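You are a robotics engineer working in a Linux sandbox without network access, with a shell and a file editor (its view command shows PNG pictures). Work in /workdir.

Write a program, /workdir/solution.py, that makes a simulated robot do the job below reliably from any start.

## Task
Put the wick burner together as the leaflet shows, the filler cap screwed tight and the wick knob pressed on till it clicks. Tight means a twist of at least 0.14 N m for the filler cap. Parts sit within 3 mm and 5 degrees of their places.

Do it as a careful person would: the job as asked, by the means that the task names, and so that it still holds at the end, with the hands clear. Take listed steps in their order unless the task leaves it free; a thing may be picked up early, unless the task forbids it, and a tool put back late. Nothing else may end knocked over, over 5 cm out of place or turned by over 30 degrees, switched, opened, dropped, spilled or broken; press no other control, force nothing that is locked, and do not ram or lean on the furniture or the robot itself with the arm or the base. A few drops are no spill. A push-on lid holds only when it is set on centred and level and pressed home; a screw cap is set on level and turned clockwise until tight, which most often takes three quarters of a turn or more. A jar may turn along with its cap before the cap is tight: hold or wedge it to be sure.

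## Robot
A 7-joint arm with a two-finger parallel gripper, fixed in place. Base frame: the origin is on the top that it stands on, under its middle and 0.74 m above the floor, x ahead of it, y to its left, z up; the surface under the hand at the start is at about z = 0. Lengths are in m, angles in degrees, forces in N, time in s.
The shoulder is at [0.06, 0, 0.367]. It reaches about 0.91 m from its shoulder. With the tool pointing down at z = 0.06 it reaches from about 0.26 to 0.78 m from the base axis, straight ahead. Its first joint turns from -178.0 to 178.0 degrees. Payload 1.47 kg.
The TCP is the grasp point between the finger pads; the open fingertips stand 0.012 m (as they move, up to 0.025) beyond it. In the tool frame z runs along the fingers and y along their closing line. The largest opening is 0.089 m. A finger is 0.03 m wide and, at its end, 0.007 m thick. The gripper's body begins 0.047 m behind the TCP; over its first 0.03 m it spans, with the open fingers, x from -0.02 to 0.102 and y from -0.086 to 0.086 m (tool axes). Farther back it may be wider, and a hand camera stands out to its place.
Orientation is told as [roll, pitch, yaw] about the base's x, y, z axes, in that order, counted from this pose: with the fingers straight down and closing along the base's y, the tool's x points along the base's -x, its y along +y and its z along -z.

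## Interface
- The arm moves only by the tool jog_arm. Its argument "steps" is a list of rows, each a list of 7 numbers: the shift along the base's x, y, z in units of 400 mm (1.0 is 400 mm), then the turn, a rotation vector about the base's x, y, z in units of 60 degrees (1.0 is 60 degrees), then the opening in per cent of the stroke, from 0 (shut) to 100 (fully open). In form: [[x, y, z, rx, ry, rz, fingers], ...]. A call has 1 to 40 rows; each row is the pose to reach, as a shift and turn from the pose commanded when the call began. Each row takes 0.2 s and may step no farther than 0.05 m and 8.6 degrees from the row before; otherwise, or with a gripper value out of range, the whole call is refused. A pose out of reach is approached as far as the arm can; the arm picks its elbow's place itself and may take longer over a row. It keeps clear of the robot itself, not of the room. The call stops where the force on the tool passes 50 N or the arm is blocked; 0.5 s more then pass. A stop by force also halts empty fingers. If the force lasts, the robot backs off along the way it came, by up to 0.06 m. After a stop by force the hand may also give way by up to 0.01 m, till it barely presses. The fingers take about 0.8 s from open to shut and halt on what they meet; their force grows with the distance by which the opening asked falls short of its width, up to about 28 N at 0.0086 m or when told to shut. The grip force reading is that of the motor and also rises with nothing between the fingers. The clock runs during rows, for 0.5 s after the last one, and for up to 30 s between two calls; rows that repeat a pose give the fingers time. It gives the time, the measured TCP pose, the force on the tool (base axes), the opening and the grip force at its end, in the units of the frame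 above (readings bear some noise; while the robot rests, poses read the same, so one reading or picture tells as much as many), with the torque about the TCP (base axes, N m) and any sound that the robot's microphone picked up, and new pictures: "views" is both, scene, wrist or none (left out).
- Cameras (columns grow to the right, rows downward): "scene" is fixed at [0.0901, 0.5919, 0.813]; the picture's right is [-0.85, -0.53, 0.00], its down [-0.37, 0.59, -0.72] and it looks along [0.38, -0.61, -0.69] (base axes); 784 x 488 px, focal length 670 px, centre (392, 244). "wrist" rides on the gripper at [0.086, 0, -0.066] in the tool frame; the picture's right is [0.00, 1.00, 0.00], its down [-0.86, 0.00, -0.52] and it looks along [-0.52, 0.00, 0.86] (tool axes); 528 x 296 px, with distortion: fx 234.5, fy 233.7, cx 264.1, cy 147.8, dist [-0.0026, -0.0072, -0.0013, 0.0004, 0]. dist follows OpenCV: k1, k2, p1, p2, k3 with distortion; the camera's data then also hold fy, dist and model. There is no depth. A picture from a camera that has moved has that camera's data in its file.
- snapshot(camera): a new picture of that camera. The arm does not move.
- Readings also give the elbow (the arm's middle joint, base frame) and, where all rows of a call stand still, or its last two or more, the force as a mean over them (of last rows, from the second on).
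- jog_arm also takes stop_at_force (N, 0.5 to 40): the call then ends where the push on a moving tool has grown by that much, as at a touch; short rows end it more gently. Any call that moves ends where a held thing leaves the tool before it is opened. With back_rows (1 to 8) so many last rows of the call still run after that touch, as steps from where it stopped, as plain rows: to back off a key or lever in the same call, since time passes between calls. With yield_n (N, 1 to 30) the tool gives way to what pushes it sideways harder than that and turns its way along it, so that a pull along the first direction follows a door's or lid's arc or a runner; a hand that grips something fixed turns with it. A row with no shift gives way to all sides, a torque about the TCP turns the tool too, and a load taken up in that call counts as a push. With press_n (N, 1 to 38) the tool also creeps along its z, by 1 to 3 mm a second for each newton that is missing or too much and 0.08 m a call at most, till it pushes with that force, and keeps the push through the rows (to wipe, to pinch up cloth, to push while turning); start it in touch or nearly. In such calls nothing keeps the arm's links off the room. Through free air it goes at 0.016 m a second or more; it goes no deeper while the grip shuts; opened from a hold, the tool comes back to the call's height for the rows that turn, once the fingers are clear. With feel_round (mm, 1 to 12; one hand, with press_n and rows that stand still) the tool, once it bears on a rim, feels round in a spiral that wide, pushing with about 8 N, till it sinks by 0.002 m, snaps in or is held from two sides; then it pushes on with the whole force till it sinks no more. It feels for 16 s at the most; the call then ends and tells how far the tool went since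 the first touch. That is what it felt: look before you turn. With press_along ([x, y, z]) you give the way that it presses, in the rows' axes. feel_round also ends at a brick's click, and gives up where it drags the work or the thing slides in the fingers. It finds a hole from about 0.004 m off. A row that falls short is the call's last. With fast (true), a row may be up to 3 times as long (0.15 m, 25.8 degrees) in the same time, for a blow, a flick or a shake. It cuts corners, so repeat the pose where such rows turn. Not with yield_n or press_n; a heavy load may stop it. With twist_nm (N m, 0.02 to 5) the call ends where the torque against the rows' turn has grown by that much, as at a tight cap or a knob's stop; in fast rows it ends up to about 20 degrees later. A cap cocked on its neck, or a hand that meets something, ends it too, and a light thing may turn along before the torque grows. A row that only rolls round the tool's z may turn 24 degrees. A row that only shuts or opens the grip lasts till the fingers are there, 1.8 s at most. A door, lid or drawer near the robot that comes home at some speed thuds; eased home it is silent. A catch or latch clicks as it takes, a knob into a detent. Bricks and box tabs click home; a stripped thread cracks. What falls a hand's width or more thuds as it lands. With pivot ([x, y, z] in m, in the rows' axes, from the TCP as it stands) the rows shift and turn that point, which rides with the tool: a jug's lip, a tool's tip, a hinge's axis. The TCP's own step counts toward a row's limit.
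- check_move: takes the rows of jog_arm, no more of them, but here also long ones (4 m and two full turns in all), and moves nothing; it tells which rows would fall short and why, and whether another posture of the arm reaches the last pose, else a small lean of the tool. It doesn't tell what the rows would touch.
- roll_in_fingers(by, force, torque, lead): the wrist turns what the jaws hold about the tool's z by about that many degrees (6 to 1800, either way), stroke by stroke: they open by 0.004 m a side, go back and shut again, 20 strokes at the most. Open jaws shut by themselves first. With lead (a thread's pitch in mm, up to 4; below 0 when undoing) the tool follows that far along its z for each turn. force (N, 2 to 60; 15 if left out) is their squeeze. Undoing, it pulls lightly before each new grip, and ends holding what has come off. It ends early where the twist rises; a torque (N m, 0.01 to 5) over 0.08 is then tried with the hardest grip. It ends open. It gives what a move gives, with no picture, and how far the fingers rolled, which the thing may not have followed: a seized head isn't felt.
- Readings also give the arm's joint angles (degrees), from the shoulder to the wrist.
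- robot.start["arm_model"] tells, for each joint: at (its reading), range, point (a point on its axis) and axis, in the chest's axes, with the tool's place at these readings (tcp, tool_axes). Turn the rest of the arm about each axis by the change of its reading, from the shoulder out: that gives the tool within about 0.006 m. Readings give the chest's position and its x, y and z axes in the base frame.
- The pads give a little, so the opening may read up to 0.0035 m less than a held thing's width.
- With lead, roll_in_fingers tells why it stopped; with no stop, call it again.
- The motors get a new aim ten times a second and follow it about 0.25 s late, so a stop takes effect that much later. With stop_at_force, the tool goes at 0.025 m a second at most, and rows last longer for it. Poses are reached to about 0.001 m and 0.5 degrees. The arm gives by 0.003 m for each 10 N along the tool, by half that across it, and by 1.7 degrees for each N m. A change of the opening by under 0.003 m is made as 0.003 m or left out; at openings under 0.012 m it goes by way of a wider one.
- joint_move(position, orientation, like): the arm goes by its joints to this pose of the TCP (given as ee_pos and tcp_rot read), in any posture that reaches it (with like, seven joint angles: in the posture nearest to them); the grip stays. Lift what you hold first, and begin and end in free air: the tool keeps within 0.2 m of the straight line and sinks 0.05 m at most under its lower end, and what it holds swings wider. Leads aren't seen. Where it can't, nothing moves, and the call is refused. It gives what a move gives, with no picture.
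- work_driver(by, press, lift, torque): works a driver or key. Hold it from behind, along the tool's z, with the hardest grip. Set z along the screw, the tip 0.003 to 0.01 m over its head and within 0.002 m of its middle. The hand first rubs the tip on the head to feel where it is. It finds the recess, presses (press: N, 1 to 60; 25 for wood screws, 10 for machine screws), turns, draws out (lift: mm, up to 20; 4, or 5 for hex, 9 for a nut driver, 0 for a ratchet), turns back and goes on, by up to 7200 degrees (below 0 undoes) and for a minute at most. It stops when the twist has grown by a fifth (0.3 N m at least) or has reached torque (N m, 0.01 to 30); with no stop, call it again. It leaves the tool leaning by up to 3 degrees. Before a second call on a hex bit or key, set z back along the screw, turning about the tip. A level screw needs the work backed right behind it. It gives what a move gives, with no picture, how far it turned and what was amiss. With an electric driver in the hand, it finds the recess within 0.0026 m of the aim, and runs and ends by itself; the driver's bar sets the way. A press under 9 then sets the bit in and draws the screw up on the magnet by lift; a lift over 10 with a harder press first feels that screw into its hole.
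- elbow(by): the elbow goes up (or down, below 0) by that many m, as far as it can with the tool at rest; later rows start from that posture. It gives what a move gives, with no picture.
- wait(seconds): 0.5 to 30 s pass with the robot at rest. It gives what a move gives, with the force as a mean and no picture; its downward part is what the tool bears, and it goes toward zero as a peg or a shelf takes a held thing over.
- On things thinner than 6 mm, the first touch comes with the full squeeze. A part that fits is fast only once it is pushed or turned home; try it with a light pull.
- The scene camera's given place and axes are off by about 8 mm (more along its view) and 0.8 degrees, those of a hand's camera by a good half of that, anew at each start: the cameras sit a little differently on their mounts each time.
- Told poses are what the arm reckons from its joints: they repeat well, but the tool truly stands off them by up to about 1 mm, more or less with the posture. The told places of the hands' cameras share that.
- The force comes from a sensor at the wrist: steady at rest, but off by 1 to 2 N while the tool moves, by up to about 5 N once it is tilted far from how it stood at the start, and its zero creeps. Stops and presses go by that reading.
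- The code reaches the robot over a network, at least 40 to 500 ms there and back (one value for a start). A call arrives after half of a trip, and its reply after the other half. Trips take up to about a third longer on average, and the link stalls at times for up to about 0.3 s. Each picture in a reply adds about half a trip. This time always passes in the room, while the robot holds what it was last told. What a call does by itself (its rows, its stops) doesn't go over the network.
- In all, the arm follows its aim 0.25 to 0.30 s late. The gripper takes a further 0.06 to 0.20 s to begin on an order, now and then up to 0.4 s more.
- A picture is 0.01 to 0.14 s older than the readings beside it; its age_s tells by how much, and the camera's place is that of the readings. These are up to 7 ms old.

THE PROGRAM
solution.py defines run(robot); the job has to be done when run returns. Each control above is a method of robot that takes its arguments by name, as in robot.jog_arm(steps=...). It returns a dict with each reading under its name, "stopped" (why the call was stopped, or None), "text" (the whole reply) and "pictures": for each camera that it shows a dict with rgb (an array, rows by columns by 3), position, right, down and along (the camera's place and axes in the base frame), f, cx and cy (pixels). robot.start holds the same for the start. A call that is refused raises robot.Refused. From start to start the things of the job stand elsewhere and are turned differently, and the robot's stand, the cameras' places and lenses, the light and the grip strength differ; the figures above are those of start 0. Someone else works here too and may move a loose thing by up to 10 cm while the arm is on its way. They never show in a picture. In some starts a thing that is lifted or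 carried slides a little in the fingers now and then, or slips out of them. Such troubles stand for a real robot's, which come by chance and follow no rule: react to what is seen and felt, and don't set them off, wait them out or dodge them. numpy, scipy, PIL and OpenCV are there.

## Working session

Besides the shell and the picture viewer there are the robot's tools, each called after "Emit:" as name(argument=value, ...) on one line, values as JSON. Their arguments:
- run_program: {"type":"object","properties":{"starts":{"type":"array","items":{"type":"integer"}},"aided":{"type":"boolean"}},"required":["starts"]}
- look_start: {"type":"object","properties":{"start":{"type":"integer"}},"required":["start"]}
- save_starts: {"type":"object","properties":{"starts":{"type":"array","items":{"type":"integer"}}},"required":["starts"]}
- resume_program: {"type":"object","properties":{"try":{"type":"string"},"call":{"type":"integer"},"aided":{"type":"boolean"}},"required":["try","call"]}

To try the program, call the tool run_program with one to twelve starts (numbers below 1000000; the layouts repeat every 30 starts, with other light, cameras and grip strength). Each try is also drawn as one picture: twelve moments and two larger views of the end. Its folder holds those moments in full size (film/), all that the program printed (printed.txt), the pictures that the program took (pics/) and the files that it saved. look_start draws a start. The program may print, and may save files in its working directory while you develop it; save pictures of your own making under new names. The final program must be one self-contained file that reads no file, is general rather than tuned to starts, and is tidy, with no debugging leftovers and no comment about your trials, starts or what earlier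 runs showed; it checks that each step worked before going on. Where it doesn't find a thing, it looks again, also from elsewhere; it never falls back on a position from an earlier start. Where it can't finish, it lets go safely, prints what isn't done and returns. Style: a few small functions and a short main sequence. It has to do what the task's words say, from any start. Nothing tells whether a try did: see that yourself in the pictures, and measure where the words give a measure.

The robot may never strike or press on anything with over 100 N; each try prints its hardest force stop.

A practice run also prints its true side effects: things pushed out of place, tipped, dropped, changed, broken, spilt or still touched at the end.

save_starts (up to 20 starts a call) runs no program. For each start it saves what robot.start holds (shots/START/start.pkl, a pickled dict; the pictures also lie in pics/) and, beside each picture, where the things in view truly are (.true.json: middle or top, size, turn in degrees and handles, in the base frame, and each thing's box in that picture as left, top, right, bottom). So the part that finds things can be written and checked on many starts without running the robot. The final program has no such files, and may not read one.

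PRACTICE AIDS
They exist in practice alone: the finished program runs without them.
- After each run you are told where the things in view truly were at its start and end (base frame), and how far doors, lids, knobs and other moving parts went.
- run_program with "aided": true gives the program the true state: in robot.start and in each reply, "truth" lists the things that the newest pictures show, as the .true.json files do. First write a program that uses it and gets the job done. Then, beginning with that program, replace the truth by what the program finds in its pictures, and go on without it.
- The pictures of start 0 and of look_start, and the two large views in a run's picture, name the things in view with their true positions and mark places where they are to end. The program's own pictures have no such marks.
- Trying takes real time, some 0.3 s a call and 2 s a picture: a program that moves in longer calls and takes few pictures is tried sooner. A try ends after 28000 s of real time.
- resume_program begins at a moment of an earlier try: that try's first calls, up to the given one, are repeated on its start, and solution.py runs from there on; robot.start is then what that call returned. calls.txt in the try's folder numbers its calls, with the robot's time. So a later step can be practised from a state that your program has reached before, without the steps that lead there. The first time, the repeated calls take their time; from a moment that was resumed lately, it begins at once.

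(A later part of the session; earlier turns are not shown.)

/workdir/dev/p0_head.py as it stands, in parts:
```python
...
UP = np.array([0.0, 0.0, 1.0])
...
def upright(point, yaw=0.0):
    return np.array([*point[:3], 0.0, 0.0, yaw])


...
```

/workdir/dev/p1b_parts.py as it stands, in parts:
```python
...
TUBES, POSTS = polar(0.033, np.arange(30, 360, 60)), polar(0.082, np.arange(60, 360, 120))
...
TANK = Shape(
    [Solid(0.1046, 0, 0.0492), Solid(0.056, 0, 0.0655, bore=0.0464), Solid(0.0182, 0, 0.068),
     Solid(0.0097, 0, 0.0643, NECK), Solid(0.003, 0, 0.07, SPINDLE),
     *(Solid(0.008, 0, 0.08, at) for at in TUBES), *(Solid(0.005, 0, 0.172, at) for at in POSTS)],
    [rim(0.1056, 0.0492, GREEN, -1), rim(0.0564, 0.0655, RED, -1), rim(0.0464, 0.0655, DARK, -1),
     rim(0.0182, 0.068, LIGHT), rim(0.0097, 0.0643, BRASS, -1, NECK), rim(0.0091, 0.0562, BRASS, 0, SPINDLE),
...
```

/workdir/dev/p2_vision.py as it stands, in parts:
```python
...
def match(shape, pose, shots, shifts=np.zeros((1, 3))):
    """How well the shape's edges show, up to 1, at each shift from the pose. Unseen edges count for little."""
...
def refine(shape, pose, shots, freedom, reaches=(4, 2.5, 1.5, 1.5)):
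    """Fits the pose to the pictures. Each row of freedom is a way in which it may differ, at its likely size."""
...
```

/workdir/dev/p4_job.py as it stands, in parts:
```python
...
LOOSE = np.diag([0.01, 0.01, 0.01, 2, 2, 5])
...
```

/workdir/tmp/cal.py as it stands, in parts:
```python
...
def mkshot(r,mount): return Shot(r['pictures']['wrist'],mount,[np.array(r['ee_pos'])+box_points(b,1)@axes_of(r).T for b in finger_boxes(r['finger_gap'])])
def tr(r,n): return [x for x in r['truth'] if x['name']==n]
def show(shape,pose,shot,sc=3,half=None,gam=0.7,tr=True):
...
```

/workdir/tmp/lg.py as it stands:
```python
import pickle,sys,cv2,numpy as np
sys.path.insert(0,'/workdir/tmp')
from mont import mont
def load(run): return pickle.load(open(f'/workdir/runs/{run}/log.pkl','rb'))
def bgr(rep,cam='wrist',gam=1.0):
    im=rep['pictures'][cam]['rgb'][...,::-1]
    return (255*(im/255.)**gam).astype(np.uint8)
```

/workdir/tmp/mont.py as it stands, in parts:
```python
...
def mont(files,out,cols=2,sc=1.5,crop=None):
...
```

Emit:
run_program(starts=[31,33,36,37,39,42,43,48,52,54,57,58], aided=true)

```text
start 31: the program ran to its end; ended at 53 s after 28 calls; force stops 0; side effects: none; picture: runs/018_start31/film.png
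truly, at the start (base frame, m): stove tank middle [0.513, -0.093, 0.086], turned 179.0 degrees; stove wick middle [0.327, 0.056, 0.025], turned -176.0 degrees; stove wick middle [0.291, 0.054, 0.025], turned -176.0 degrees; stove wick middle [0.256, 0.051, 0.025], turned -176.0 degrees; stove wick middle [0.33, 0.021, 0.025], turned -176.0 degrees; stove wick middle [0.294, 0.018, 0.025], turned -176.0 degrees; stove wick middle [0.258, 0.015, 0.025], turned -176.0 degrees; narrow burner sleeve middle [0.571, 0.087, 0.036], turned -163.0 degrees; flame spreader middle [0.705, 0.091, 0.012], turned -155.0 degrees; wide burner sleeve middle [0.681, -0.085, 0.039], turned -179.0 degrees; wind shield middle [0.285, -0.168, 0.049], turned 179.0 degrees; pan support middle [0.857, -0.179, 0.013], turned 151.0 degrees; filler cap middle [0.731, 0.002, 0.009], turned -176.0 degrees; wick knob middle [0.233, -0.064, 0.011], turned -158.0 degrees; wick holder middle [0.293, 0.036, 0.011], turned -176.0 degrees
truly, at the end (base frame, m): stove tank middle [0.513, -0.093, 0.086], turned 179.0 degrees; stove wick middle [0.327, 0.056, 0.025], turned -176.0 degrees; stove wick middle [0.291, 0.054, 0.025], turned -176.0 degrees; stove wick middle [0.256, 0.051, 0.025], turned -176.0 degrees; stove wick middle [0.33, 0.021, 0.025], turned -176.0 degrees; stove wick middle [0.294, 0.018, 0.025], turned -176.0 degrees; stove wick middle [0.258, 0.015, 0.025], turned -176.0 degrees; narrow burner sleeve middle [0.571, 0.087, 0.036], turned -163.0 degrees; flame spreader middle [0.705, 0.091, 0.012], turned -155.0 degrees; wide burner sleeve middle [0.681, -0.085, 0.039], turned -179.0 degrees; wind shield middle [0.285, -0.168, 0.049], turned 179.0 degrees; pan support middle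 [0.857, -0.179, 0.013], turned 151.0 degrees; filler cap middle [0.731, 0.002, 0.009], turned -176.0 degrees; wick knob middle [0.233, -0.064, 0.011], turned -158.0 degrees
calibrated 5 [ 0.5131 -0.0923 88.8932  0.0044 -0.0012  0.0145 -0.347   0.047  -0.0106] 1.3242880989348862
-0.22 75 15 [0.3233, 0.0035, 0.3464] [12.6, -52.0, -18.7, 155.0, -1.6, 68.6, -63.3]
-0.24 0 5 [0.3927, -0.068, 0.3309] [-9.9, -30.0, -1.6, 145.4, -0.6, 59.4, 0.5]
0.0 0 25 [0.5103, -0.0914, 0.3515] [-9.9, -18.7, -1.4, 141.1, -1.5, 32.7, 1.2]
0.25 0 35 [0.6952, -0.1299, 0.3453] [-9.8, 13.7, -1.8, 111.7, 1.6, 19.6, -1.2]
0.2 -60 22 [0.7143, -0.1467, 0.3508] [6.8, 33.9, -19.5, 72.7, -9.8, 65.1, 66.0]

start 33: the program ran to its end; ended at 59 s after 28 calls; force stops 0; side effects: none; picture: runs/018_start33/film.png
truly, at the start (base frame, m): stove tank middle [0.5, -0.033, 0.086], turned 170.0 degrees; stove wick middle [0.331, 0.045, 0.025], turned 173.0 degrees; stove wick middle [0.295, 0.049, 0.025], turned 173.0 degrees; stove wick middle [0.259, 0.054, 0.025], turned 173.0 degrees; stove wick middle [0.326, 0.009, 0.025], turned 173.0 degrees; stove wick middle [0.29, 0.014, 0.025], turned 173.0 degrees; stove wick middle [0.255, 0.018, 0.025], turned 173.0 degrees; narrow burner sleeve middle [0.665, 0.089, 0.036], turned -177.0 degrees; flame spreader middle [0.757, 0.093, 0.012], turned -167.0 degrees; wide burner sleeve middle [0.702, -0.126, 0.039], turned 167.0 degrees; wind shield middle [0.275, -0.198, 0.049], turned -143.0 degrees; pan support middle [0.863, -0.169, 0.013], turned -173.0 degrees; filler cap middle [0.773, -0.034, 0.009], turned -161.0 degrees; wick knob middle [0.197, 0.072, 0.011], turned -144.0 degrees; wick holder middle [0.293, 0.031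, 0.011], turned 173.0 degrees
truly, at the end (base frame, m): stove tank middle [0.5, -0.033, 0.086], turned 170.0 degrees; stove wick middle [0.331, 0.045, 0.025], turned 173.0 degrees; stove wick middle [0.295, 0.049, 0.025], turned 173.0 degrees; stove wick middle [0.259, 0.054, 0.025], turned 173.0 degrees; stove wick middle [0.326, 0.009, 0.025], turned 173.0 degrees; stove wick middle [0.29, 0.014, 0.025], turned 173.0 degrees; stove wick middle [0.255, 0.018, 0.025], turned 173.0 degrees; narrow burner sleeve middle [0.665, 0.089, 0.036], turned -177.0 degrees; flame spreader middle [0.757, 0.093, 0.012], turned -167.0 degrees; wide burner sleeve middle [0.702, -0.126, 0.039], turned 167.0 degrees; wind shield middle [0.275, -0.198, 0.049], turned -143.0 degrees; pan support middle [0.863, -0.169, 0.013], turned -173.0 degrees; filler cap middle [0.773, -0.034, 0.009], turned -161.0 degrees; wick knob middle [0.197, 0.072, 0.011], turned -144.0 degrees
calibrated 5 [ 0.4987 -0.0328 79.6705  0.0026 -0.0048 -0.0068  0.0098 -0.1861 -0.097 ] 0.6868301694972132
-0.22 75 15 [0.2982, 0.0392, 0.3459] [22.1, -58.8, -19.7, 157.8, -4.1, 71.9, -59.2]
-0.24 0 5 [0.3765, -0.0237, 0.3319] [-1.3, -34.9, -2.7, 148.5, -1.7, 61.5, 1.5]
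0.0 0 25 [0.4953, -0.0327, 0.3511] [-1.2, -23.5, -3.0, 145.1, -2.1, 33.4, 1.5]
0.25 0 35 [0.6843, -0.0466, 0.3456] [-1.0, 9.8, -3.3, 117.1, 1.2, 18.0, -0.9]
0.2 -60 22 [0.7046, -0.0615, 0.3512] [14.2, 28.2, -17.7, 80.9, -13.0, 62.7, 68.7]

start 36: the program ran to its end; ended at 54 s after 28 calls; force stops 0; side effects: none; picture: runs/018_start36/film.png
truly, at the start (base frame, m): stove tank middle [0.287, -0.402, 0.086], turned 135.0 degrees; stove wick middle [0.259, -0.197, 0.025], turned 133.0 degrees; stove wick middle [0.234, -0.171, 0.025], turned 133.0 degrees; stove wick middle [0.209, -0.145, 0.025], turned 133.0 degrees; stove wick middle [0.233, -0.222, 0.025], turned 133.0 degrees; stove wick middle [0.208, -0.196, 0.025], turned 133.0 degrees; stove wick middle [0.183, -0.17, 0.025], turned 133.0 degrees; narrow burner sleeve middle [0.497, -0.372, 0.036], turned 168.0 degrees; flame spreader middle [0.515, -0.565, 0.012], turned 136.0 degrees; wide burner sleeve middle [0.382, -0.56, 0.039], turned 129.0 degrees; wind shield middle [0.131, -0.283, 0.049], turned 123.0 degrees; pan support middle [0.448, -0.738, 0.013], turned 124.0 degrees; filler cap middle [0.606, -0.618, 0.009], turned 102.0 degrees; wick knob middle [0.101, -0.157, 0.011], turned 146.0 degrees; leaflet middle [0.031, -0.51, 0.133], turned 140.0 degrees; wick holder middle [0.221, -0.183, 0.011], turned 133.0 degrees
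truly, at the end (base frame, m): stove tank middle [0.287, -0.402, 0.086], turned 135.0 degrees; stove wick middle [0.259, -0.197, 0.025], turned 133.0 degrees; stove wick middle [0.234, -0.171, 0.025], turned 133.0 degrees; stove wick middle [0.209, -0.145, 0.025], turned 133.0 degrees; stove wick middle [0.233, -0.222, 0.025], turned 133.0 degrees; stove wick middle [0.208, -0.196, 0.025], turned 133.0 degrees; stove wick middle [0.183, -0.17, 0.025], turned 133.0 degrees; narrow burner sleeve middle [0.497, -0.372, 0.036], turned 168.0 degrees; flame spreader middle [0.515, -0.565, 0.012], turned 136.0 degrees; wide burner sleeve middle [0.382, -0.56, 0.039], turned 129.0 degrees; wind shield middle [0.131, -0.283, 0.049], turned 123.0 degrees; pan support middle [0.448, -0.738, 0.013], turned 124.0 degrees; filler cap middle [0.606, -0.618, 0.009], turned 102.0 degrees; wick knob middle [0.101, -0.157, 0.011], turned 146.0 degrees; leaflet middle [0.031, -0.51, 0.133], turned 140.0 degrees
calibrated 5 [ 0.2863 -0.4009 44.9011  0.0054  0.0001 -0.0003 -0.3744 -0.1089 -0.0733] 0.8542561296094675
-0.22 75 15 [0.2342, -0.1947, 0.3465] [-21.3, -58.1, -29.7, 154.9, -14.0, 70.7, -50.9]
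-0.24 0 5 [0.2263, -0.2943, 0.3313] [-35.3, -33.0, -22.3, 145.4, -14.1, 60.9, 12.3]
0.0 0 25 [0.2846, -0.3982, 0.3516] [-34.3, -21.3, -25.4, 141.3, -16.7, 33.7, 12.1]
0.25 0 35 [0.3782, -0.5631, 0.345] [-33.2, 15.4, -28.4, 111.4, 17.2, 20.9, -12.2]
0.2 -60 22 [0.3766, -0.5881, 0.3506] [-24.5, 40.1, -47.4, 73.9, 10.3, 64.6, 55.8]

start 37: the program ran to its end; ended at 55 s after 28 calls; force stops 0; side effects: none; picture: runs/018_start37/film.png
truly, at the start (base frame, m): stove tank middle [0.507, -0.041, 0.086], turned -172.0 degrees; stove wick middle [0.33, 0.038, 0.025], turned -170.0 degrees; stove wick middle [0.294, 0.032, 0.025], turned -170.0 degrees; stove wick middle [0.259, 0.026, 0.025], turned -170.0 degrees; stove wick middle [0.336, 0.002, 0.025], turned -170.0 degrees; stove wick middle [0.3, -0.004, 0.025], turned -170.0 degrees; stove wick middle [0.265, -0.01, 0.025], turned -170.0 degrees; narrow burner sleeve middle [0.701, 0.009, 0.036], turned -175.0 degrees; flame spreader middle [0.708, 0.084, 0.012], turned -175.0 degrees; wide burner sleeve middle [0.697, -0.1, 0.039], turned -173.0 degrees; wind shield middle [0.286, -0.158, 0.049], turned -173.0 degrees; pan support middle [0.864, -0.231, 0.013], turned -165.0 degrees; filler cap middle [0.841, -0.091, 0.009], turned -141.0 degrees; wick knob middle [0.179, -0.107, 0.011], turned 158.0 degrees; wick holder middle [0.297, 0.014, 0.011], turned -170.0 degrees; leaflet middle [0.362, -0.375, 0.133], turned 173.0 degrees
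truly, at the end (base frame, m): stove tank middle [0.496, -0.136, 0.086], turned -173.0 degrees; stove wick middle [0.33, 0.038, 0.025], turned -170.0 degrees; stove wick middle [0.294, 0.032, 0.025], turned -170.0 degrees; stove wick middle [0.259, 0.026, 0.025], turned -170.0 degrees; stove wick middle [0.336, 0.002, 0.025], turned -170.0 degrees; stove wick middle [0.3, -0.004, 0.025], turned -170.0 degrees; stove wick middle [0.265, -0.01, 0.025], turned -170.0 degrees; narrow burner sleeve middle [0.701, 0.009, 0.036], turned -175.0 degrees; flame spreader middle [0.708, 0.084, 0.012], turned -175.0 degrees; wide burner sleeve middle [0.697, -0.1, 0.039], turned -173.0 degrees; wind shield middle [0.286, -0.158, 0.049], turned -173.0 degrees; pan support middle [0.864, -0.231, 0.013], turned -165.0 degrees; filler cap middle [0.841, -0.091, 0.009], turned -141.0 degrees; wick knob middle [0.179, -0.107, 0.011], turned 158.0 degrees
calibrated 4 [ 0.4961 -0.1357 97.0315  0.0013 -0.      0.007  -0.192   0.1114  0.0617] 0.9597179523882744
-0.22 75 15 [0.3169, -0.0214, 0.3462] [11.3, -54.8, -22.0, 155.7, -5.3, 69.5, -59.7]
-0.24 0 5 [0.3791, -0.0993, 0.3316] [-11.1, -31.4, -5.5, 146.2, -3.4, 59.9, 3.3]
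0.0 0 25 [0.493, -0.1346, 0.351] [-10.9, -19.9, -6.2, 142.1, -4.2, 33.0, 3.1]
0.25 0 35 [0.6736, -0.1914, 0.345] [-10.4, 12.9, -7.1, 112.9, 4.4, 19.4, -3.2]
0.2 -60 22 [0.6909, -0.2103, 0.3513] [5.0, 32.9, -24.6, 75.6, -7.4, 63.5, 65.0]

start 39: the program ran to its end; ended at 52 s after 28 calls; force stops 0; side effects: none; picture: runs/018_start39/film.png
truly, at the start (base frame, m): stove tank middle [0.496, -0.109, 0.086], turned 174.0 degrees; stove wick middle [0.339, 0.013, 0.025], turned 174.0 degrees; stove wick middle [0.303, 0.017, 0.025], turned 174.0 degrees; stove wick middle [0.267, 0.021, 0.025], turned 174.0 degrees; stove wick middle [0.335, -0.022, 0.025], turned 174.0 degrees; stove wick middle [0.299, -0.019, 0.025], turned 174.0 degrees; stove wick middle [0.263, -0.015, 0.025], turned 174.0 degrees; narrow burner sleeve middle [0.546, 0.075, 0.036], turned -148.0 degrees; flame spreader middle [0.644, 0.1, 0.012], turned -174.0 degrees; wide burner sleeve middle [0.678, -0.098, 0.039], turned 177.0 degrees; wind shield middle [0.267, -0.157, 0.049], turned 170.0 degrees; pan support middle [0.837, -0.227, 0.013], turned 171.0 degrees; filler cap middle [0.755, 0.113, 0.009], turned -175.0 degrees; wick knob middle [0.153, -0.032, 0.011], turned -176.0 degrees; leaflet middle [0.361, -0.38, 0.133], turned 173.0 degrees; wick holder middle [0.301, -0.001, 0.011], turned 174.0 degrees
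truly, at the end (base frame, m): stove tank middle [0.496, -0.109, 0.086], turned 174.0 degrees; stove wick middle [0.339, 0.013, 0.025], turned 174.0 degrees; stove wick middle [0.303, 0.017, 0.025], turned 174.0 degrees; stove wick middle [0.267, 0.021, 0.025], turned 174.0 degrees; stove wick middle [0.335, -0.022, 0.025], turned 174.0 degrees; stove wick middle [0.299, -0.019, 0.025], turned 174.0 degrees; stove wick middle [0.263, -0.015, 0.025], turned 174.0 degrees; narrow burner sleeve middle [0.546, 0.075, 0.036], turned -148.0 degrees; flame spreader middle [0.644, 0.1, 0.012], turned -174.0 degrees; wide burner sleeve middle [0.678, -0.098, 0.039], turned 177.0 degrees; wind shield middle [0.267, -0.157, 0.049], turned 170.0 degrees; pan support middle [0.837, -0.227, 0.013], turned 171.0 degrees; filler cap middle [0.755, 0.113, 0.009], turned -175.0 degrees; wick knob middle [0.153, -0.032, 0.011], turned -176.0 degrees
calibrated 5 [ 0.4955 -0.1083 83.6319 -0.0002 -0.0001 -0.0013 -0.1635  0.1528  0.0069] 0.5264746349719189
-0.22 75 15 [0.3106, -0.0047, 0.3463] [11.8, -55.9, -19.5, 156.5, -3.5, 70.5, -60.3]
-0.24 0 5 [0.3765, -0.0781, 0.3313] [-10.9, -33.1, -2.6, 147.5, -1.8, 60.3, 1.3]
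0.0 0 25 [0.4925, -0.108, 0.3513] [-10.7, -21.6, -3.3, 143.5, -1.9, 33.1, 1.4]
0.25 0 35 [0.676, -0.1532, 0.3457] [-10.3, 11.4, -3.7, 114.8, 2.1, 19.0, -1.5]
0.2 -60 22 [0.6938, -0.1712, 0.3506] [5.6, 30.3, -19.8, 78.5, -11.0, 62.9, 67.3]

start 42: the program ran to its end; ended at 55 s after 28 calls; force stops 0; side effects: none; picture: runs/018_start42/film.png
truly, at the start (base frame, m): stove tank middle [0.532, -0.161, 0.086], turned 136.0 degrees; stove wick middle [0.436, -0.017, 0.025], turned 132.0 degrees; stove wick middle [0.412, 0.01, 0.025], turned 132.0 degrees; stove wick middle [0.388, 0.036, 0.025], turned 132.0 degrees; stove wick middle [0.409, -0.041, 0.025], turned 132.0 degrees; stove wick middle [0.385, -0.015, 0.025], turned 132.0 degrees; stove wick middle [0.361, 0.012, 0.025], turned 132.0 degrees; narrow burner sleeve middle [0.673, -0.255, 0.036], turned 130.0 degrees; flame spreader middle [0.754, -0.196, 0.012], turned 116.0 degrees; wide burner sleeve middle [0.575, -0.373, 0.039], turned 130.0 degrees; wind shield middle [0.275, -0.104, 0.049], turned 128.0 degrees; pan support middle [0.656, -0.566, 0.013], turned 120.0 degrees; filler cap middle [0.681, -0.343, 0.009], turned 117.0 degrees; wick knob middle [0.498, 0.077, 0.011], turned 140.0 degrees; wick holder middle [0.398, -0.002, 0.011], turned 132.0 degrees
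truly, at the end (base frame, m): stove tank middle [0.532, -0.161, 0.086], turned 136.0 degrees; stove wick middle [0.436, -0.017, 0.025], turned 132.0 degrees; stove wick middle [0.412, 0.01, 0.025], turned 132.0 degrees; stove wick middle [0.388, 0.036, 0.025], turned 132.0 degrees; stove wick middle [0.409, -0.041, 0.025], turned 132.0 degrees; stove wick middle [0.385, -0.015, 0.025], turned 132.0 degrees; stove wick middle [0.361, 0.012, 0.025], turned 132.0 degrees; narrow burner sleeve middle [0.673, -0.255, 0.036], turned 130.0 degrees; flame spreader middle [0.754, -0.196, 0.012], turned 116.0 degrees; wide burner sleeve middle [0.575, -0.373, 0.039], turned 130.0 degrees; wind shield middle [0.275, -0.104, 0.049], turned 128.0 degrees; pan support middle [0.656, -0.566, 0.013], turned 120.0 degrees; filler cap middle [0.681, -0.343, 0.009], turned 117.0 degrees; wick knob middle [0.498, 0.077, 0.011], turned 140.0 degrees
calibrated 5 [ 0.5316 -0.1642 45.7987 -0.0053 -0.0009  0.0062 -0.177  -0.007   0.0972] 0.9765222476139286
-0.22 75 15 [0.3563, -0.0445, 0.3458] [-0.9, -40.8, -14.6, 149.8, 4.4, 64.8, -70.1]
-0.24 0 5 [0.4161, -0.1232, 0.3312] [-21.5, -22.0, 2.2, 139.3, 1.0, 57.5, -0.7]
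0.0 0 25 [0.5283, -0.1636, 0.3517] [-21.2, -11.5, 1.9, 134.4, 0.7, 32.0, -0.5]
0.25 0 35 [0.7069, -0.2254, 0.3452] [-20.3, 20.4, 1.2, 102.3, -1.2, 22.5, 0.8]
0.2 -60 22 [0.7236, -0.2448, 0.3507] [-4.0, 43.7, -18.8, 56.9, -7.0, 70.2, 64.1]

start 43: the program ran to its end; ended at 55 s after 28 calls; force stops 0; side effects: none; picture: runs/018_start43/film.png
truly, at the start (base frame, m): stove tank middle [0.456, 0.26, 0.086], turned 179.0 degrees; stove wick middle [0.273, 0.35, 0.025], turned 169.0 degrees; stove wick middle [0.237, 0.357, 0.025], turned 169.0 degrees; stove wick middle [0.202, 0.364, 0.025], turned 169.0 degrees; stove wick middle [0.265, 0.314, 0.025], turned 169.0 degrees; stove wick middle [0.23, 0.321, 0.025], turned 169.0 degrees; stove wick middle [0.195, 0.328, 0.025], turned 169.0 degrees; narrow burner sleeve middle [0.573, 0.433, 0.036], turned -156.0 degrees; flame spreader middle [0.715, 0.399, 0.012], turned 148.0 degrees; wide burner sleeve middle [0.648, 0.25, 0.039], turned -173.0 degrees; wind shield middle [0.243, 0.166, 0.049], turned -167.0 degrees; pan support middle [0.732, 0.088, 0.013], turned -170.0 degrees; filler cap middle [0.738, 0.273, 0.009], turned 168.0 degrees; wick knob middle [0.233, 0.443, 0.011], turned 162.0 degrees; leaflet middle [0.394, -0.066, 0.133], turned 178.0 degrees; wick holder middle [0.234, 0.339, 0.011], turned 169.0 degrees
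truly, at the end (base frame, m): stove tank middle [0.456, 0.26, 0.086], turned 179.0 degrees; stove wick middle [0.273, 0.35, 0.025], turned 169.0 degrees; stove wick middle [0.237, 0.357, 0.025], turned 169.0 degrees; stove wick middle [0.202, 0.364, 0.025], turned 169.0 degrees; stove wick middle [0.265, 0.314, 0.025], turned 169.0 degrees; stove wick middle [0.23, 0.321, 0.025], turned 169.0 degrees; stove wick middle [0.195, 0.328, 0.025], turned 169.0 degrees; narrow burner sleeve middle [0.573, 0.433, 0.036], turned -156.0 degrees; flame spreader middle [0.715, 0.399, 0.012], turned 148.0 degrees; wide burner sleeve middle [0.648, 0.25, 0.039], turned -173.0 degrees; wind shield middle [0.243, 0.166, 0.049], turned -167.0 degrees; pan support middle [0.732, 0.088, 0.013], turned -170.0 degrees; filler cap middle [0.738, 0.273, 0.009], turned 168.0 degrees; wick knob middle [0.233, 0.443, 0.011], turned 162.0 degrees
calibrated 5 [ 0.4575  0.2607 89.0775 -0.0011  0.0009  0.003  -0.4073 -0.3763 -0.1473] 1.6783882854187766
-0.22 75 15 [0.2552, 0.1948, 0.3464] [55.0, -48.1, -17.3, 153.4, 1.0, 67.0, -66.0]
-0.24 0 5 [0.355, 0.1932, 0.3317] [31.8, -27.0, 1.3, 143.1, 0.7, 58.9, -0.7]
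0.0 0 25 [0.4546, 0.2586, 0.3515] [31.5, -16.3, 1.7, 139.1, 1.3, 32.0, -1.1]
0.25 0 35 [0.6132, 0.3628, 0.3447] [31.0, 16.1, 2.4, 108.5, -2.0, 20.4, 1.3]
0.2 -60 22 [0.6379, 0.3638, 0.3512] [49.7, 36.9, -17.8, 67.7, -9.8, 66.9, 66.2]

start 48: the program ran to its end; ended at 60 s after 28 calls; force stops 0; side effects: none; picture: runs/018_start48/film.png
truly, at the start (base frame, m): stove tank middle [0.503, -0.095, 0.086], turned -180.0 degrees; stove wick middle [0.318, 0.054, 0.025], turned -165.0 degrees; stove wick middle [0.284, 0.045, 0.025], turned -165.0 degrees; stove wick middle [0.249, 0.036, 0.025], turned -165.0 degrees; stove wick middle [0.328, 0.019, 0.025], turned -165.0 degrees; stove wick middle [0.293, 0.01, 0.025], turned -165.0 degrees; stove wick middle [0.258, 0.001, 0.025], turned -165.0 degrees; narrow burner sleeve middle [0.677, 0.016, 0.036], turned 167.0 degrees; flame spreader middle [0.792, -0.065, 0.012], turned -162.0 degrees; wide burner sleeve middle [0.681, -0.081, 0.039], turned 178.0 degrees; wind shield middle [0.282, -0.117, 0.049], turned -177.0 degrees; pan support middle [0.786, -0.257, 0.013], turned -172.0 degrees; filler cap middle [0.828, 0.009, 0.009], turned -146.0 degrees; wick knob middle [0.173, -0.11, 0.011], turned 147.0 degrees; leaflet middle [0.271, -0.335, 0.133], turned -175.0 degrees; wick holder middle [0.288, 0.027, 0.011], turned -165.0 degrees
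truly, at the end (base frame, m): stove tank middle [0.503, -0.095, 0.086], turned -180.0 degrees; stove wick middle [0.318, 0.054, 0.025], turned -165.0 degrees; stove wick middle [0.284, 0.045, 0.025], turned -165.0 degrees; stove wick middle [0.249, 0.036, 0.025], turned -165.0 degrees; stove wick middle [0.328, 0.019, 0.025], turned -165.0 degrees; stove wick middle [0.293, 0.01, 0.025], turned -165.0 degrees; stove wick middle [0.258, 0.001, 0.025], turned -165.0 degrees; narrow burner sleeve middle [0.677, 0.016, 0.036], turned 167.0 degrees; flame spreader middle [0.792, -0.065, 0.012], turned -162.0 degrees; wide burner sleeve middle [0.681, -0.081, 0.039], turned 178.0 degrees; wind shield middle [0.282, -0.117, 0.049], turned -177.0 degrees; pan support middle [0.786, -0.257, 0.013], turned -172.0 degrees; filler cap middle [0.828, 0.009, 0.009], turned -146.0 degrees; wick knob middle [0.173, -0.11, 0.011], turned 147.0 degrees
calibrated 5 [ 0.504  -0.0952 89.8141  0.004   0.0009  0.0014 -0.4238  0.0544 -0.0601] 1.047309109835595
-0.22 75 15 [0.3158, 0.0023, 0.346] [12.1, -54.2, -18.8, 156.1, -1.9, 69.5, -62.4]
-0.24 0 5 [0.3838, -0.0692, 0.3319] [-10.5, -31.8, -1.4, 146.4, -0.8, 60.4, 0.4]
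0.0 0 25 [0.5015, -0.0945, 0.3516] [-10.4, -20.4, -1.7, 142.6, -0.9, 32.7, 0.7]
0.25 0 35 [0.686, -0.1341, 0.3452] [-10.2, 12.3, -2.0, 113.6, 1.2, 19.2, -0.7]
0.2 -60 22 [0.7041, -0.1515, 0.3508] [6.1, 31.8, -18.4, 75.7, -11.2, 64.5, 67.0]

start 52: the program ran to its end; ended at 54 s after 28 calls; force stops 0; side effects: none; picture: runs/018_start52/film.png
truly, at the start (base frame, m): stove tank middle [0.375, 0.323, 0.086], turned -135.0 degrees; stove wick middle [0.179, 0.264, 0.025], turned -101.0 degrees; stove wick middle [0.172, 0.228, 0.025], turned -101.0 degrees; stove wick middle [0.165, 0.193, 0.025], turned -101.0 degrees; stove wick middle [0.214, 0.257, 0.025], turned -101.0 degrees; stove wick middle [0.207, 0.222, 0.025], turned -101.0 degrees; stove wick middle [0.2, 0.186, 0.025], turned -101.0 degrees; narrow burner sleeve middle [0.496, 0.457, 0.036], turned -156.0 degrees; flame spreader middle [0.607, 0.41, 0.012], turned -148.0 degrees; wide burner sleeve middle [0.582, 0.276, 0.039], turned -140.0 degrees; wind shield middle [0.282, 0.093, 0.049], turned -150.0 degrees; pan support middle [0.762, 0.446, 0.013], turned -141.0 degrees; filler cap middle [0.477, 0.573, 0.009], turned -156.0 degrees; wick knob middle [0.173, 0.024, 0.011], turned -174.0 degrees; leaflet middle [0.544, -0.054, 0.133], turned -138.0 degrees; wick holder middle [0.189, 0.225, 0.011], turned -101.0 degrees
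truly, at the end (base frame, m): stove tank middle [0.375, 0.323, 0.086], turned -135.0 degrees; stove wick middle [0.179, 0.264, 0.025], turned -101.0 degrees; stove wick middle [0.172, 0.228, 0.025], turned -101.0 degrees; stove wick middle [0.165, 0.193, 0.025], turned -101.0 degrees; stove wick middle [0.214, 0.257, 0.025], turned -101.0 degrees; stove wick middle [0.207, 0.222, 0.025], turned -101.0 degrees; stove wick middle [0.2, 0.186, 0.025], turned -101.0 degrees; narrow burner sleeve middle [0.496, 0.457, 0.036], turned -156.0 degrees; flame spreader middle [0.607, 0.41, 0.012], turned -148.0 degrees; wide burner sleeve middle [0.582, 0.276, 0.039], turned -140.0 degrees; wind shield middle [0.282, 0.093, 0.049], turned -150.0 degrees; pan support middle [0.762, 0.446, 0.013], turned -141.0 degrees; filler cap middle [0.477, 0.573, 0.009], turned -156.0 degrees; wick knob middle [0.173, 0.024, 0.011], turned -174.0 degrees
calibrated 5 [  0.3748   0.3229 135.0537   0.0014   0.0035  -0.0042  -0.3415   0.1388   0.0166] 1.103127877681402
-0.22 75 15 [0.1918, 0.2152, 0.3465] [69.4, -55.0, -18.4, 156.4, -1.5, 70.1, -62.6]
-0.24 0 5 [0.289, 0.2352, 0.331] [45.1, -32.2, 0.5, 146.8, 0.5, 60.5, -0.6]
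0.0 0 25 [0.3727, 0.3205, 0.3516] [44.6, -21.2, 1.0, 143.3, 1.0, 32.8, -0.6]
0.25 0 35 [0.5046, 0.4561, 0.345] [43.8, 11.7, 2.0, 114.5, -1.9, 18.7, 1.5]
0.2 -60 22 [0.5294, 0.4623, 0.3512] [62.2, 30.4, -15.8, 77.5, -13.2, 63.5, 68.2]

start 54: the program ran to its end; ended at 63 s after 28 calls; force stops 0; side effects: none; picture: runs/018_start54/film.png
truly, at the start (base frame, m): stove tank middle [0.298, -0.421, 0.086], turned 131.0 degrees; stove wick middle [0.267, -0.192, 0.025], turned 112.0 degrees; stove wick middle [0.253, -0.159, 0.025], turned 112.0 degrees; stove wick middle [0.24, -0.126, 0.025], turned 112.0 degrees; stove wick middle [0.234, -0.206, 0.025], turned 112.0 degrees; stove wick middle [0.22, -0.172, 0.025], turned 112.0 degrees; stove wick middle [0.206, -0.139, 0.025], turned 112.0 degrees; narrow burner sleeve middle [0.503, -0.368, 0.036], turned 117.0 degrees; flame spreader middle [0.603, -0.514, 0.012], turned 133.0 degrees; wide burner sleeve middle [0.414, -0.555, 0.039], turned 135.0 degrees; wind shield middle [0.091, -0.3, 0.049], turned 116.0 degrees; pan support middle [0.483, -0.707, 0.013], turned 125.0 degrees; filler cap middle [0.584, -0.61, 0.009], turned 121.0 degrees; wick knob middle [0.117, -0.144, 0.011], turned 153.0 degrees; wick holder middle [0.237, -0.166, 0.011], turned 112.0 degrees
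truly, at the end (base frame, m): stove tank middle [0.25, -0.502, 0.086], turned 129.0 degrees; stove wick middle [0.267, -0.192, 0.025], turned 112.0 degrees; stove wick middle [0.253, -0.159, 0.025], turned 112.0 degrees; stove wick middle [0.24, -0.126, 0.025], turned 112.0 degrees; stove wick middle [0.234, -0.206, 0.025], turned 112.0 degrees; stove wick middle [0.22, -0.172, 0.025], turned 112.0 degrees; stove wick middle [0.206, -0.139, 0.025], turned 112.0 degrees; narrow burner sleeve middle [0.503, -0.368, 0.036], turned 117.0 degrees; flame spreader middle [0.603, -0.514, 0.012], turned 133.0 degrees; wide burner sleeve middle [0.414, -0.555, 0.039], turned 135.0 degrees; wind shield middle [0.091, -0.3, 0.049], turned 116.0 degrees; pan support middle [0.483, -0.707, 0.013], turned 125.0 degrees; filler cap middle [0.584, -0.61, 0.009], turned 121.0 degrees; wick knob middle [0.117, -0.144, 0.011], turned 153.0 degrees; stove black tin middle [0.367, -0.976, 0.033], turned 155.0 degrees; leaflet middle [-0.012, -0.538, 0.133], turned 129.0 degrees
calibrated 5 [ 0.2502 -0.5022 38.601   0.     -0.0032  0.0066 -0.0181  0.0241  0.0959] 0.6350744881402193
-0.22 75 15 [0.2299, -0.2912, 0.3455] [-62.4, -31.0, -5.5, 144.4, 13.1, 62.5, -78.6]
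-0.24 0 5 [0.2068, -0.3872, 0.3312] [-78.7, -14.5, 8.7, 132.5, 3.0, 56.8, -2.2]
0.0 0 25 [0.2495, -0.4994, 0.3519] [-77.4, -4.2, 8.1, 126.7, 0.8, 32.7, -0.3]
0.25 0 35 [0.3156, -0.6758, 0.3456] [-77.6, 27.8, 9.8, 91.5, -8.6, 26.1, 5.2]
  #26 jog_ t=62 [0.3114, -0.6989, 0.3493] [0.1, 23.0, 54.4] F [0.0, -0.2, -0.4] T [-0.01, 0.04, 0.01] gap 0.0 18.3  ['out of reach, approached as far as the arm can: row 11 (row 11: the arm is stretched; short by 0.003 m and 4.0 degrees)']
0.2 -60 22 [0.3114, -0.6989, 0.3493] [-62.0, 64.5, -10.7, 19.3, -10.2, 85.0, 59.8]

start 57: the program ran to its end; ended at 55 s after 28 calls; force stops 0; side effects: none; picture: runs/018_start57/film.png
truly, at the start (base frame, m): stove tank middle [0.494, 0.059, 0.086], turned -176.0 degrees; stove wick middle [0.31, 0.147, 0.025], turned -155.0 degrees; stove wick middle [0.277, 0.132, 0.025], turned -155.0 degrees; stove wick middle [0.245, 0.116, 0.025], turned -155.0 degrees; stove wick middle [0.325, 0.114, 0.025], turned -155.0 degrees; stove wick middle [0.293, 0.099, 0.025], turned -155.0 degrees; stove wick middle [0.26, 0.084, 0.025], turned -155.0 degrees; narrow burner sleeve middle [0.68, 0.182, 0.036], turned -150.0 degrees; flame spreader middle [0.76, 0.094, 0.012], turned -176.0 degrees; wide burner sleeve middle [0.717, -0.003, 0.039], turned -178.0 degrees; wind shield middle [0.27, -0.048, 0.049], turned -174.0 degrees; pan support middle [0.889, -0.078, 0.013], turned 152.0 degrees; filler cap middle [0.869, 0.166, 0.009], turned -150.0 degrees; wick knob middle [0.276, 0.205, 0.011], turned 177.0 degrees; leaflet middle [0.462, -0.242, 0.133], turned -178.0 degrees; wick holder middle [0.285, 0.115, 0.011], turned -155.0 degrees
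truly, at the end (base frame, m): stove tank middle [0.494, 0.059, 0.086], turned -176.0 degrees; stove wick middle [0.31, 0.147, 0.025], turned -155.0 degrees; stove wick middle [0.277, 0.132, 0.025], turned -155.0 degrees; stove wick middle [0.245, 0.116, 0.025], turned -155.0 degrees; stove wick middle [0.325, 0.114, 0.025], turned -155.0 degrees; stove wick middle [0.293, 0.099, 0.025], turned -155.0 degrees; stove wick middle [0.26, 0.084, 0.025], turned -155.0 degrees; narrow burner sleeve middle [0.68, 0.182, 0.036], turned -150.0 degrees; flame spreader middle [0.76, 0.094, 0.012], turned -176.0 degrees; wide burner sleeve middle [0.717, -0.003, 0.039], turned -178.0 degrees; wind shield middle [0.27, -0.048, 0.049], turned -174.0 degrees; pan support middle [0.889, -0.078, 0.013], turned 152.0 degrees; filler cap middle [0.869, 0.166, 0.009], turned -150.0 degrees; wick knob middle [0.276, 0.205, 0.011], turned 177.0 degrees
calibrated 5 [ 0.4934  0.0586 93.8344 -0.0012  0.0017 -0.002  -0.2716 -0.2001 -0.0743] 1.1158524951577817
-0.22 75 15 [0.2824, 0.0869, 0.3472] [33.4, -59.1, -19.1, 157.7, -3.7, 72.5, -59.3]
-0.24 0 5 [0.3723, 0.0425, 0.3307] [9.6, -35.5, -1.5, 149.1, -1.3, 61.3, 1.2]
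0.0 0 25 [0.4903, 0.0579, 0.3511] [9.7, -24.1, -2.1, 145.6, -0.9, 33.4, 0.5]
0.25 0 35 [0.6776, 0.0834, 0.3456] [9.8, 9.2, -2.1, 117.8, 0.9, 17.7, -0.9]
0.2 -60 22 [0.7007, 0.0733, 0.3507] [24.8, 27.4, -15.8, 81.9, -13.9, 62.4, 69.4]

start 58: the program ran to its end; ended at 63 s after 28 calls; force stops 0; side effects: none; picture: runs/018_start58/film.png
truly, at the start (base frame, m): stove tank middle [0.502, -0.097, 0.086], turned -175.0 degrees; stove wick middle [0.435, 0.109, 0.025], turned -179.0 degrees; stove wick middle [0.399, 0.109, 0.025], turned -179.0 degrees; stove wick middle [0.363, 0.109, 0.025], turned -179.0 degrees; stove wick middle [0.436, 0.073, 0.025], turned -179.0 degrees; stove wick middle [0.4, 0.073, 0.025], turned -179.0 degrees; stove wick middle [0.364, 0.073, 0.025], turned -179.0 degrees; narrow burner sleeve middle [0.606, 0.06, 0.036], turned -171.0 degrees; flame spreader middle [0.731, 0.09, 0.012], turned -148.0 degrees; wide burner sleeve middle [0.687, -0.104, 0.039], turned -169.0 degrees; wind shield middle [0.264, -0.15, 0.049], turned -173.0 degrees; pan support middle [0.864, -0.187, 0.013], turned -178.0 degrees; filler cap middle [0.8, 0.012, 0.009], turned 174.0 degrees; wick knob middle [0.254, 0.074, 0.011], turned 178.0 degrees; wick holder middle [0.4, 0.091, 0.011], turned -179.0 degrees
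truly, at the end (base frame, m): stove tank middle [0.502, -0.097, 0.086], turned -175.0 degrees; stove wick middle [0.435, 0.109, 0.025], turned -179.0 degrees; stove wick middle [0.399, 0.109, 0.025], turned -179.0 degrees; stove wick middle [0.363, 0.109, 0.025], turned -179.0 degrees; stove wick middle [0.436, 0.073, 0.025], turned -179.0 degrees; stove wick middle [0.4, 0.073, 0.025], turned -179.0 degrees; stove wick middle [0.364, 0.073, 0.025], turned -179.0 degrees; narrow burner sleeve middle [0.606, 0.06, 0.036], turned -171.0 degrees; flame spreader middle [0.731, 0.09, 0.012], turned -148.0 degrees; wide burner sleeve middle [0.687, -0.104, 0.039], turned -169.0 degrees; wind shield middle [0.264, -0.15, 0.049], turned -173.0 degrees; pan support middle [0.864, -0.187, 0.013], turned -178.0 degrees; filler cap middle [0.8, 0.012, 0.009], turned 174.0 degrees; wick knob middle [0.254, 0.074, 0.011], turned 178.0 degrees; leaflet middle [0.472, -0.377, 0.133], turned -167.0 degrees
calibrated 5 [ 0.5022 -0.0983 94.6912  0.0016  0.001  -0.006  -0.4182  0.0879 -0.0128] 1.4596451864984061
-0.22 75 15 [0.3141, 0.0005, 0.3468] [12.2, -54.9, -19.1, 156.2, -2.5, 69.9, -62.2]
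-0.24 0 5 [0.3825, -0.0717, 0.3316] [-10.6, -31.8, -1.8, 146.5, -0.9, 60.4, 0.9]
0.0 0 25 [0.4991, -0.0975, 0.351] [-10.5, -20.7, -1.9, 142.9, -1.4, 32.8, 1.1]
0.25 0 35 [0.6835, -0.1387, 0.3447] [-10.4, 12.1, -2.2, 113.9, 1.0, 19.1, -0.6]
0.2 -60 22 [0.702, -0.1561, 0.3516] [5.8, 31.1, -18.5, 76.8, -11.4, 63.6, 67.0]
```

```bash
cd /workdir && cat > tmp/c1.py <<'E'
__name__='x'; exec(open('/workdir/tmp/cal.py').read()); exec(open('/workdir/dev/p4_job.py').read())
marks = np.vstack([TUBES + 0.08 * UP, POSTS + 0.06 * UP, POSTS + 0.15 * UP])
for st in (31,42,43,58,39):
    L=load(f'018_start{st}'); rs=[r for t,r in L if t in('tank','first')]; mount=[r for t,r in L if t=='mount'][0]
    t=tr(rs[-1],'stove tank')[0]; T=upright([*t['centre'][:2],0],t['yaw']-90)
    print(st,t,mount, rs[0]['pictures']['wrist']['f'],rs[0]['pictures']['wrist']['dist'],rs[0]['chest position'],rs[0]['chest axes'])
    ims=[]
    for r in rs:
        s=mkshot(r,mount); p=refine(TANK,T,[s],LOOSE,(6,4,2.5,1.5,1.5))
        print('   ',(p-T)*[1e3,1e3,1e3,1,1,1],match(TANK,p,[s]),r['pictures']['wrist']['age_s'],r['joint angles'])
        ims.append(show(TANK,p,s,2,130))
    if st==42: mont(ims,'tmp/a.png',3,1)
E
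python tmp/c1.py
```

```text
31 {'name': 'stove tank', 'centre': [0.513, -0.093, 0.086], 'size': [0.21, 0.21, 0.172], 'yaw': 179.0, 'tilt': 0, 'foot_top_z': [0.0, 0.172]} [ 0.0044 -0.0012  0.0145 -0.347   0.047  -0.0106] 234.5 [-0.0026 -0.0072 -0.0013  0.0004  0.    ] [0.0, 0.0002, 0.367] [[1.0, 0.0, 0.0], [0.0, 1.0, 0.0], [0.0, 0.0, 1.0]]
    [ 0.4758  0.3769 -0.0068 -0.2094  0.0376 -0.1312] [0.8413] 0.021 [-10.6, 3.3, -1.0, 122.6, 0.1, 44.6, 0.0]
    [-0.0948 -0.1732  0.2468 -0.3072  0.4086 -0.1344] [0.8694] 0.043 [-13.4, 6.0, -7.0, 129.2, 8.0, 45.1, 85.4]
    [ 0.0878  0.4268  0.2338 -0.1262  0.0681 -0.0708] [0.9254] 0.041 [-16.1, -6.3, 12.2, 150.0, -68.3, 23.4, 104.4]
    [ 0.7031  0.4035  0.2078 -0.1727 -0.0571 -0.2503] [0.8572] 0.044 [3.6, 14.5, -15.5, 117.3, 5.0, 48.7, -3.1]
    [ 0.2117  0.7948  0.2211  0.0076  0.0126 -0.1766] [0.9171] 0.023 [27.5, -8.0, -46.5, 148.2, 45.2, 23.0, -88.2]
    [-0.0911  1.2709  0.4795  0.2837 -0.2099 -0.063 ] [0.9226] 0.023 [23.6, 6.7, -33.4, 127.7, 11.3, 49.0, -115.6]
42 {'name': 'stove tank', 'centre': [0.532, -0.161, 0.086], 'size': [0.21, 0.21, 0.172], 'yaw': 136.0, 'tilt': 0, 'foot_top_z': [0.0, 0.172]} [-0.0053 -0.0009  0.0062 -0.177  -0.007   0.0972] 234.5 [-0.0026 -0.0072 -0.0013  0.0004  0.    ] [-0.0001, -0.0001, 0.367] [[1.0, 0.0, 0.0], [0.0, 1.0, 0.0], [0.0, 0.0, 1.0]]
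    [ 0.4071 -3.1456  0.0001  0.0279  0.0681 -0.1917] [0.8789] 0.019 [-17.4, 9.4, -1.4, 115.0, -0.1, 45.6, 0.0]
    [-0.6412 -4.0813 -0.0289 -0.2592  0.166  -0.1656] [0.7722] 0.039 [-16.3, 12.1, -11.1, 121.3, 10.2, 47.0, 84.6]
    [-0.5801 -3.0429 -0.0508 -0.1062  0.0956 -0.0963] [0.9112] 0.031 [-13.5, -2.1, 1.7, 145.4, -69.1, 24.4, 103.8]
    [ 0.1776 -3.0618  0.2095  0.0615 -0.2736 -0.4149] [0.8321] 0.028 [-3.8, 20.5, -17.3, 109.1, 7.5, 51.6, -5.9]
    [-0.2884 -3.4001  0.4311 -0.1526 -0.0122 -0.2055] [0.9074] 0.018 [3.4, 1.8, -31.3, 139.4, 53.4, 29.1, -94.2]
    [-0.1754 -2.6397  0.2448  0.2914 -0.1765 -0.1119] [0.8429] 0.046 [4.4, 13.8, -23.8, 118.0, 13.3, 51.8, -118.5]
43 {'name': 'stove tank', 'centre': [0.456, 0.26, 0.086], 'size': [0.21, 0.21, 0.172], 'yaw': 179.0, 'tilt': 0, 'foot_top_z': [0.0, 0.172]} [-0.0011  0.0009  0.003  -0.4073 -0.3763 -0.1473] 234.5 [-0.0026 -0.0072 -0.0013  0.0004  0.    ] [-0.0001, 0.0, 0.3672] [[1.0, 0.0, 0.0], [0.0, 1.0, 0.0], [0.0, 0.0, 1.0]]
    [ 2.802   0.7121  0.4259 -0.3625 -0.4006  0.0252] [0.9335] 0.136 [30.6, 4.9, 2.7, 120.8, -0.1, 44.4, 0.0]
    [ 1.4429  0.1369  0.1596 -0.3886  0.2615  0.167 ] [0.8303] 0.124 [27.1, 7.9, -2.5, 126.7, 7.8, 45.6, 86.2]
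    [ 1.6226  0.4588  0.3573 -0.2361  0.0423  0.0654] [0.9055] 0.134 [27.0, -5.9, 13.5, 149.6, -68.9, 23.0, 104.4]
    [ 2.3745  0.4917 -0.0477 -0.4022 -0.4108  0.1159] [0.9014] 0.122 [45.9, 16.6, -14.0, 114.3, 5.3, 49.7, -4.1]
    [ 2.4833  1.0166  0.3673 -0.2141 -0.3421 -0.0479] [0.907] 0.133 [64.0, -3.2, -38.8, 144.4, 50.5, 26.0, -92.2]
    [ 1.162   1.1386  0.2202  0.3139 -0.3806  0.1948] [0.8505] 0.122 [65.1, 10.0, -31.0, 123.7, 12.5, 49.8, -117.3]
58 {'name': 'stove tank', 'centre': [0.502, -0.097, 0.086], 'size': [0.21, 0.21, 0.172], 'yaw': -175.0, 'tilt': 0, 'foot_top_z': [0.0, 0.172]} [ 0.0016  0.001  -0.006  -0.4182  0.0879 -0.0128] 234.5 [-0.0026 -0.0072 -0.0013  0.0004  0.    ] [-0.0001, -0.0, 0.3668] [[1.0, 0.0, 0.0], [0.0, 1.0, 0.0], [0.0, 0.0, 1.0]]
    [  0.4452  -1.3334  -0.4162  -0.2115   0.0339 359.4417] [0.8241] 0.133 [-10.3, 1.1, -2.1, 125.5, 0.6, 43.4, -0.5]
    [ -0.0988  -1.941    0.0602  -0.2517   0.5692 359.6247] [0.8453] 0.135 [-14.6, 4.5, -6.8, 130.9, 7.7, 44.9, 85.9]
    [  0.4817  -1.6518   0.0292  -0.1547  -0.0672 359.7151] [0.8886] 0.135 [-22.8, -9.8, 17.8, 153.3, -67.0, 21.9, 103.4]
    [  0.4212  -1.3427  -0.1811  -0.1886  -0.0949 359.5869] [0.8197] 0.129 [2.3, 13.2, -15.4, 119.1, 4.5, 48.1, -3.2]
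    [  0.3515  -1.1723  -0.0261   0.0402  -0.1848 359.6854] [0.8675] 0.117 [31.1, -10.8, -51.6, 150.0, 40.6, 21.4, -85.5]
    [ -0.4362  -0.7008   0.1036   0.4467  -0.0881 359.6996] [0.8952] 0.106 [25.9, 5.4, -36.8, 129.3, 10.6, 48.5, -115.5]
39 {'name': 'stove tank', 'centre': [0.496, -0.109, 0.086], 'size': [0.21, 0.21, 0.172], 'yaw': 174.0, 'tilt': 0, 'foot_top_z': [0.0, 0.172]} [-0.0002 -0.0001 -0.0013 -0.1635  0.1528  0.0069] 234.5 [-0.0026 -0.0072 -0.0013  0.0004  0.    ] [0.0001, 0.0001, 0.3669] [[1.0, 0.0, 0.0], [0.0, 1.0, 0.0], [0.0, 0.0, 1.0]]
    [-0.3742  1.2904  0.1939  0.117  -0.0081 -0.4243] [0.8802] 0.052 [-13.4, 0.5, -0.7, 126.2, 0.3, 43.2, -0.3]
    [-0.6868 -0.0333  0.1207 -0.1247  0.2544 -0.4322] [0.8887] 0.037 [-17.7, 3.8, -5.3, 131.8, 7.5, 44.5, 85.6]
    [-0.098   1.0234  0.0338 -0.0423 -0.2849 -0.2718] [0.941] 0.029 [-23.4, -10.5, 17.8, 154.0, -65.3, 22.2, 102.7]
    [-0.4592  0.7513  0.0325 -0.0348 -0.1022 -0.5423] [0.8915] 0.05 [2.2, 12.0, -17.0, 120.8, 5.2, 47.6, -3.8]
    [-0.8112  1.0493 -0.0359  0.3851 -0.0277 -0.3528] [0.9412] 0.024 [30.7, -13.5, -53.1, 152.0, 35.8, 19.7, -81.8]
    [-0.6212  1.3826  0.0863  0.363  -0.1349 -0.3478] [0.9122] 0.037 [25.8, 4.3, -38.3, 130.5, 10.1, 48.2, -115.5]
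```

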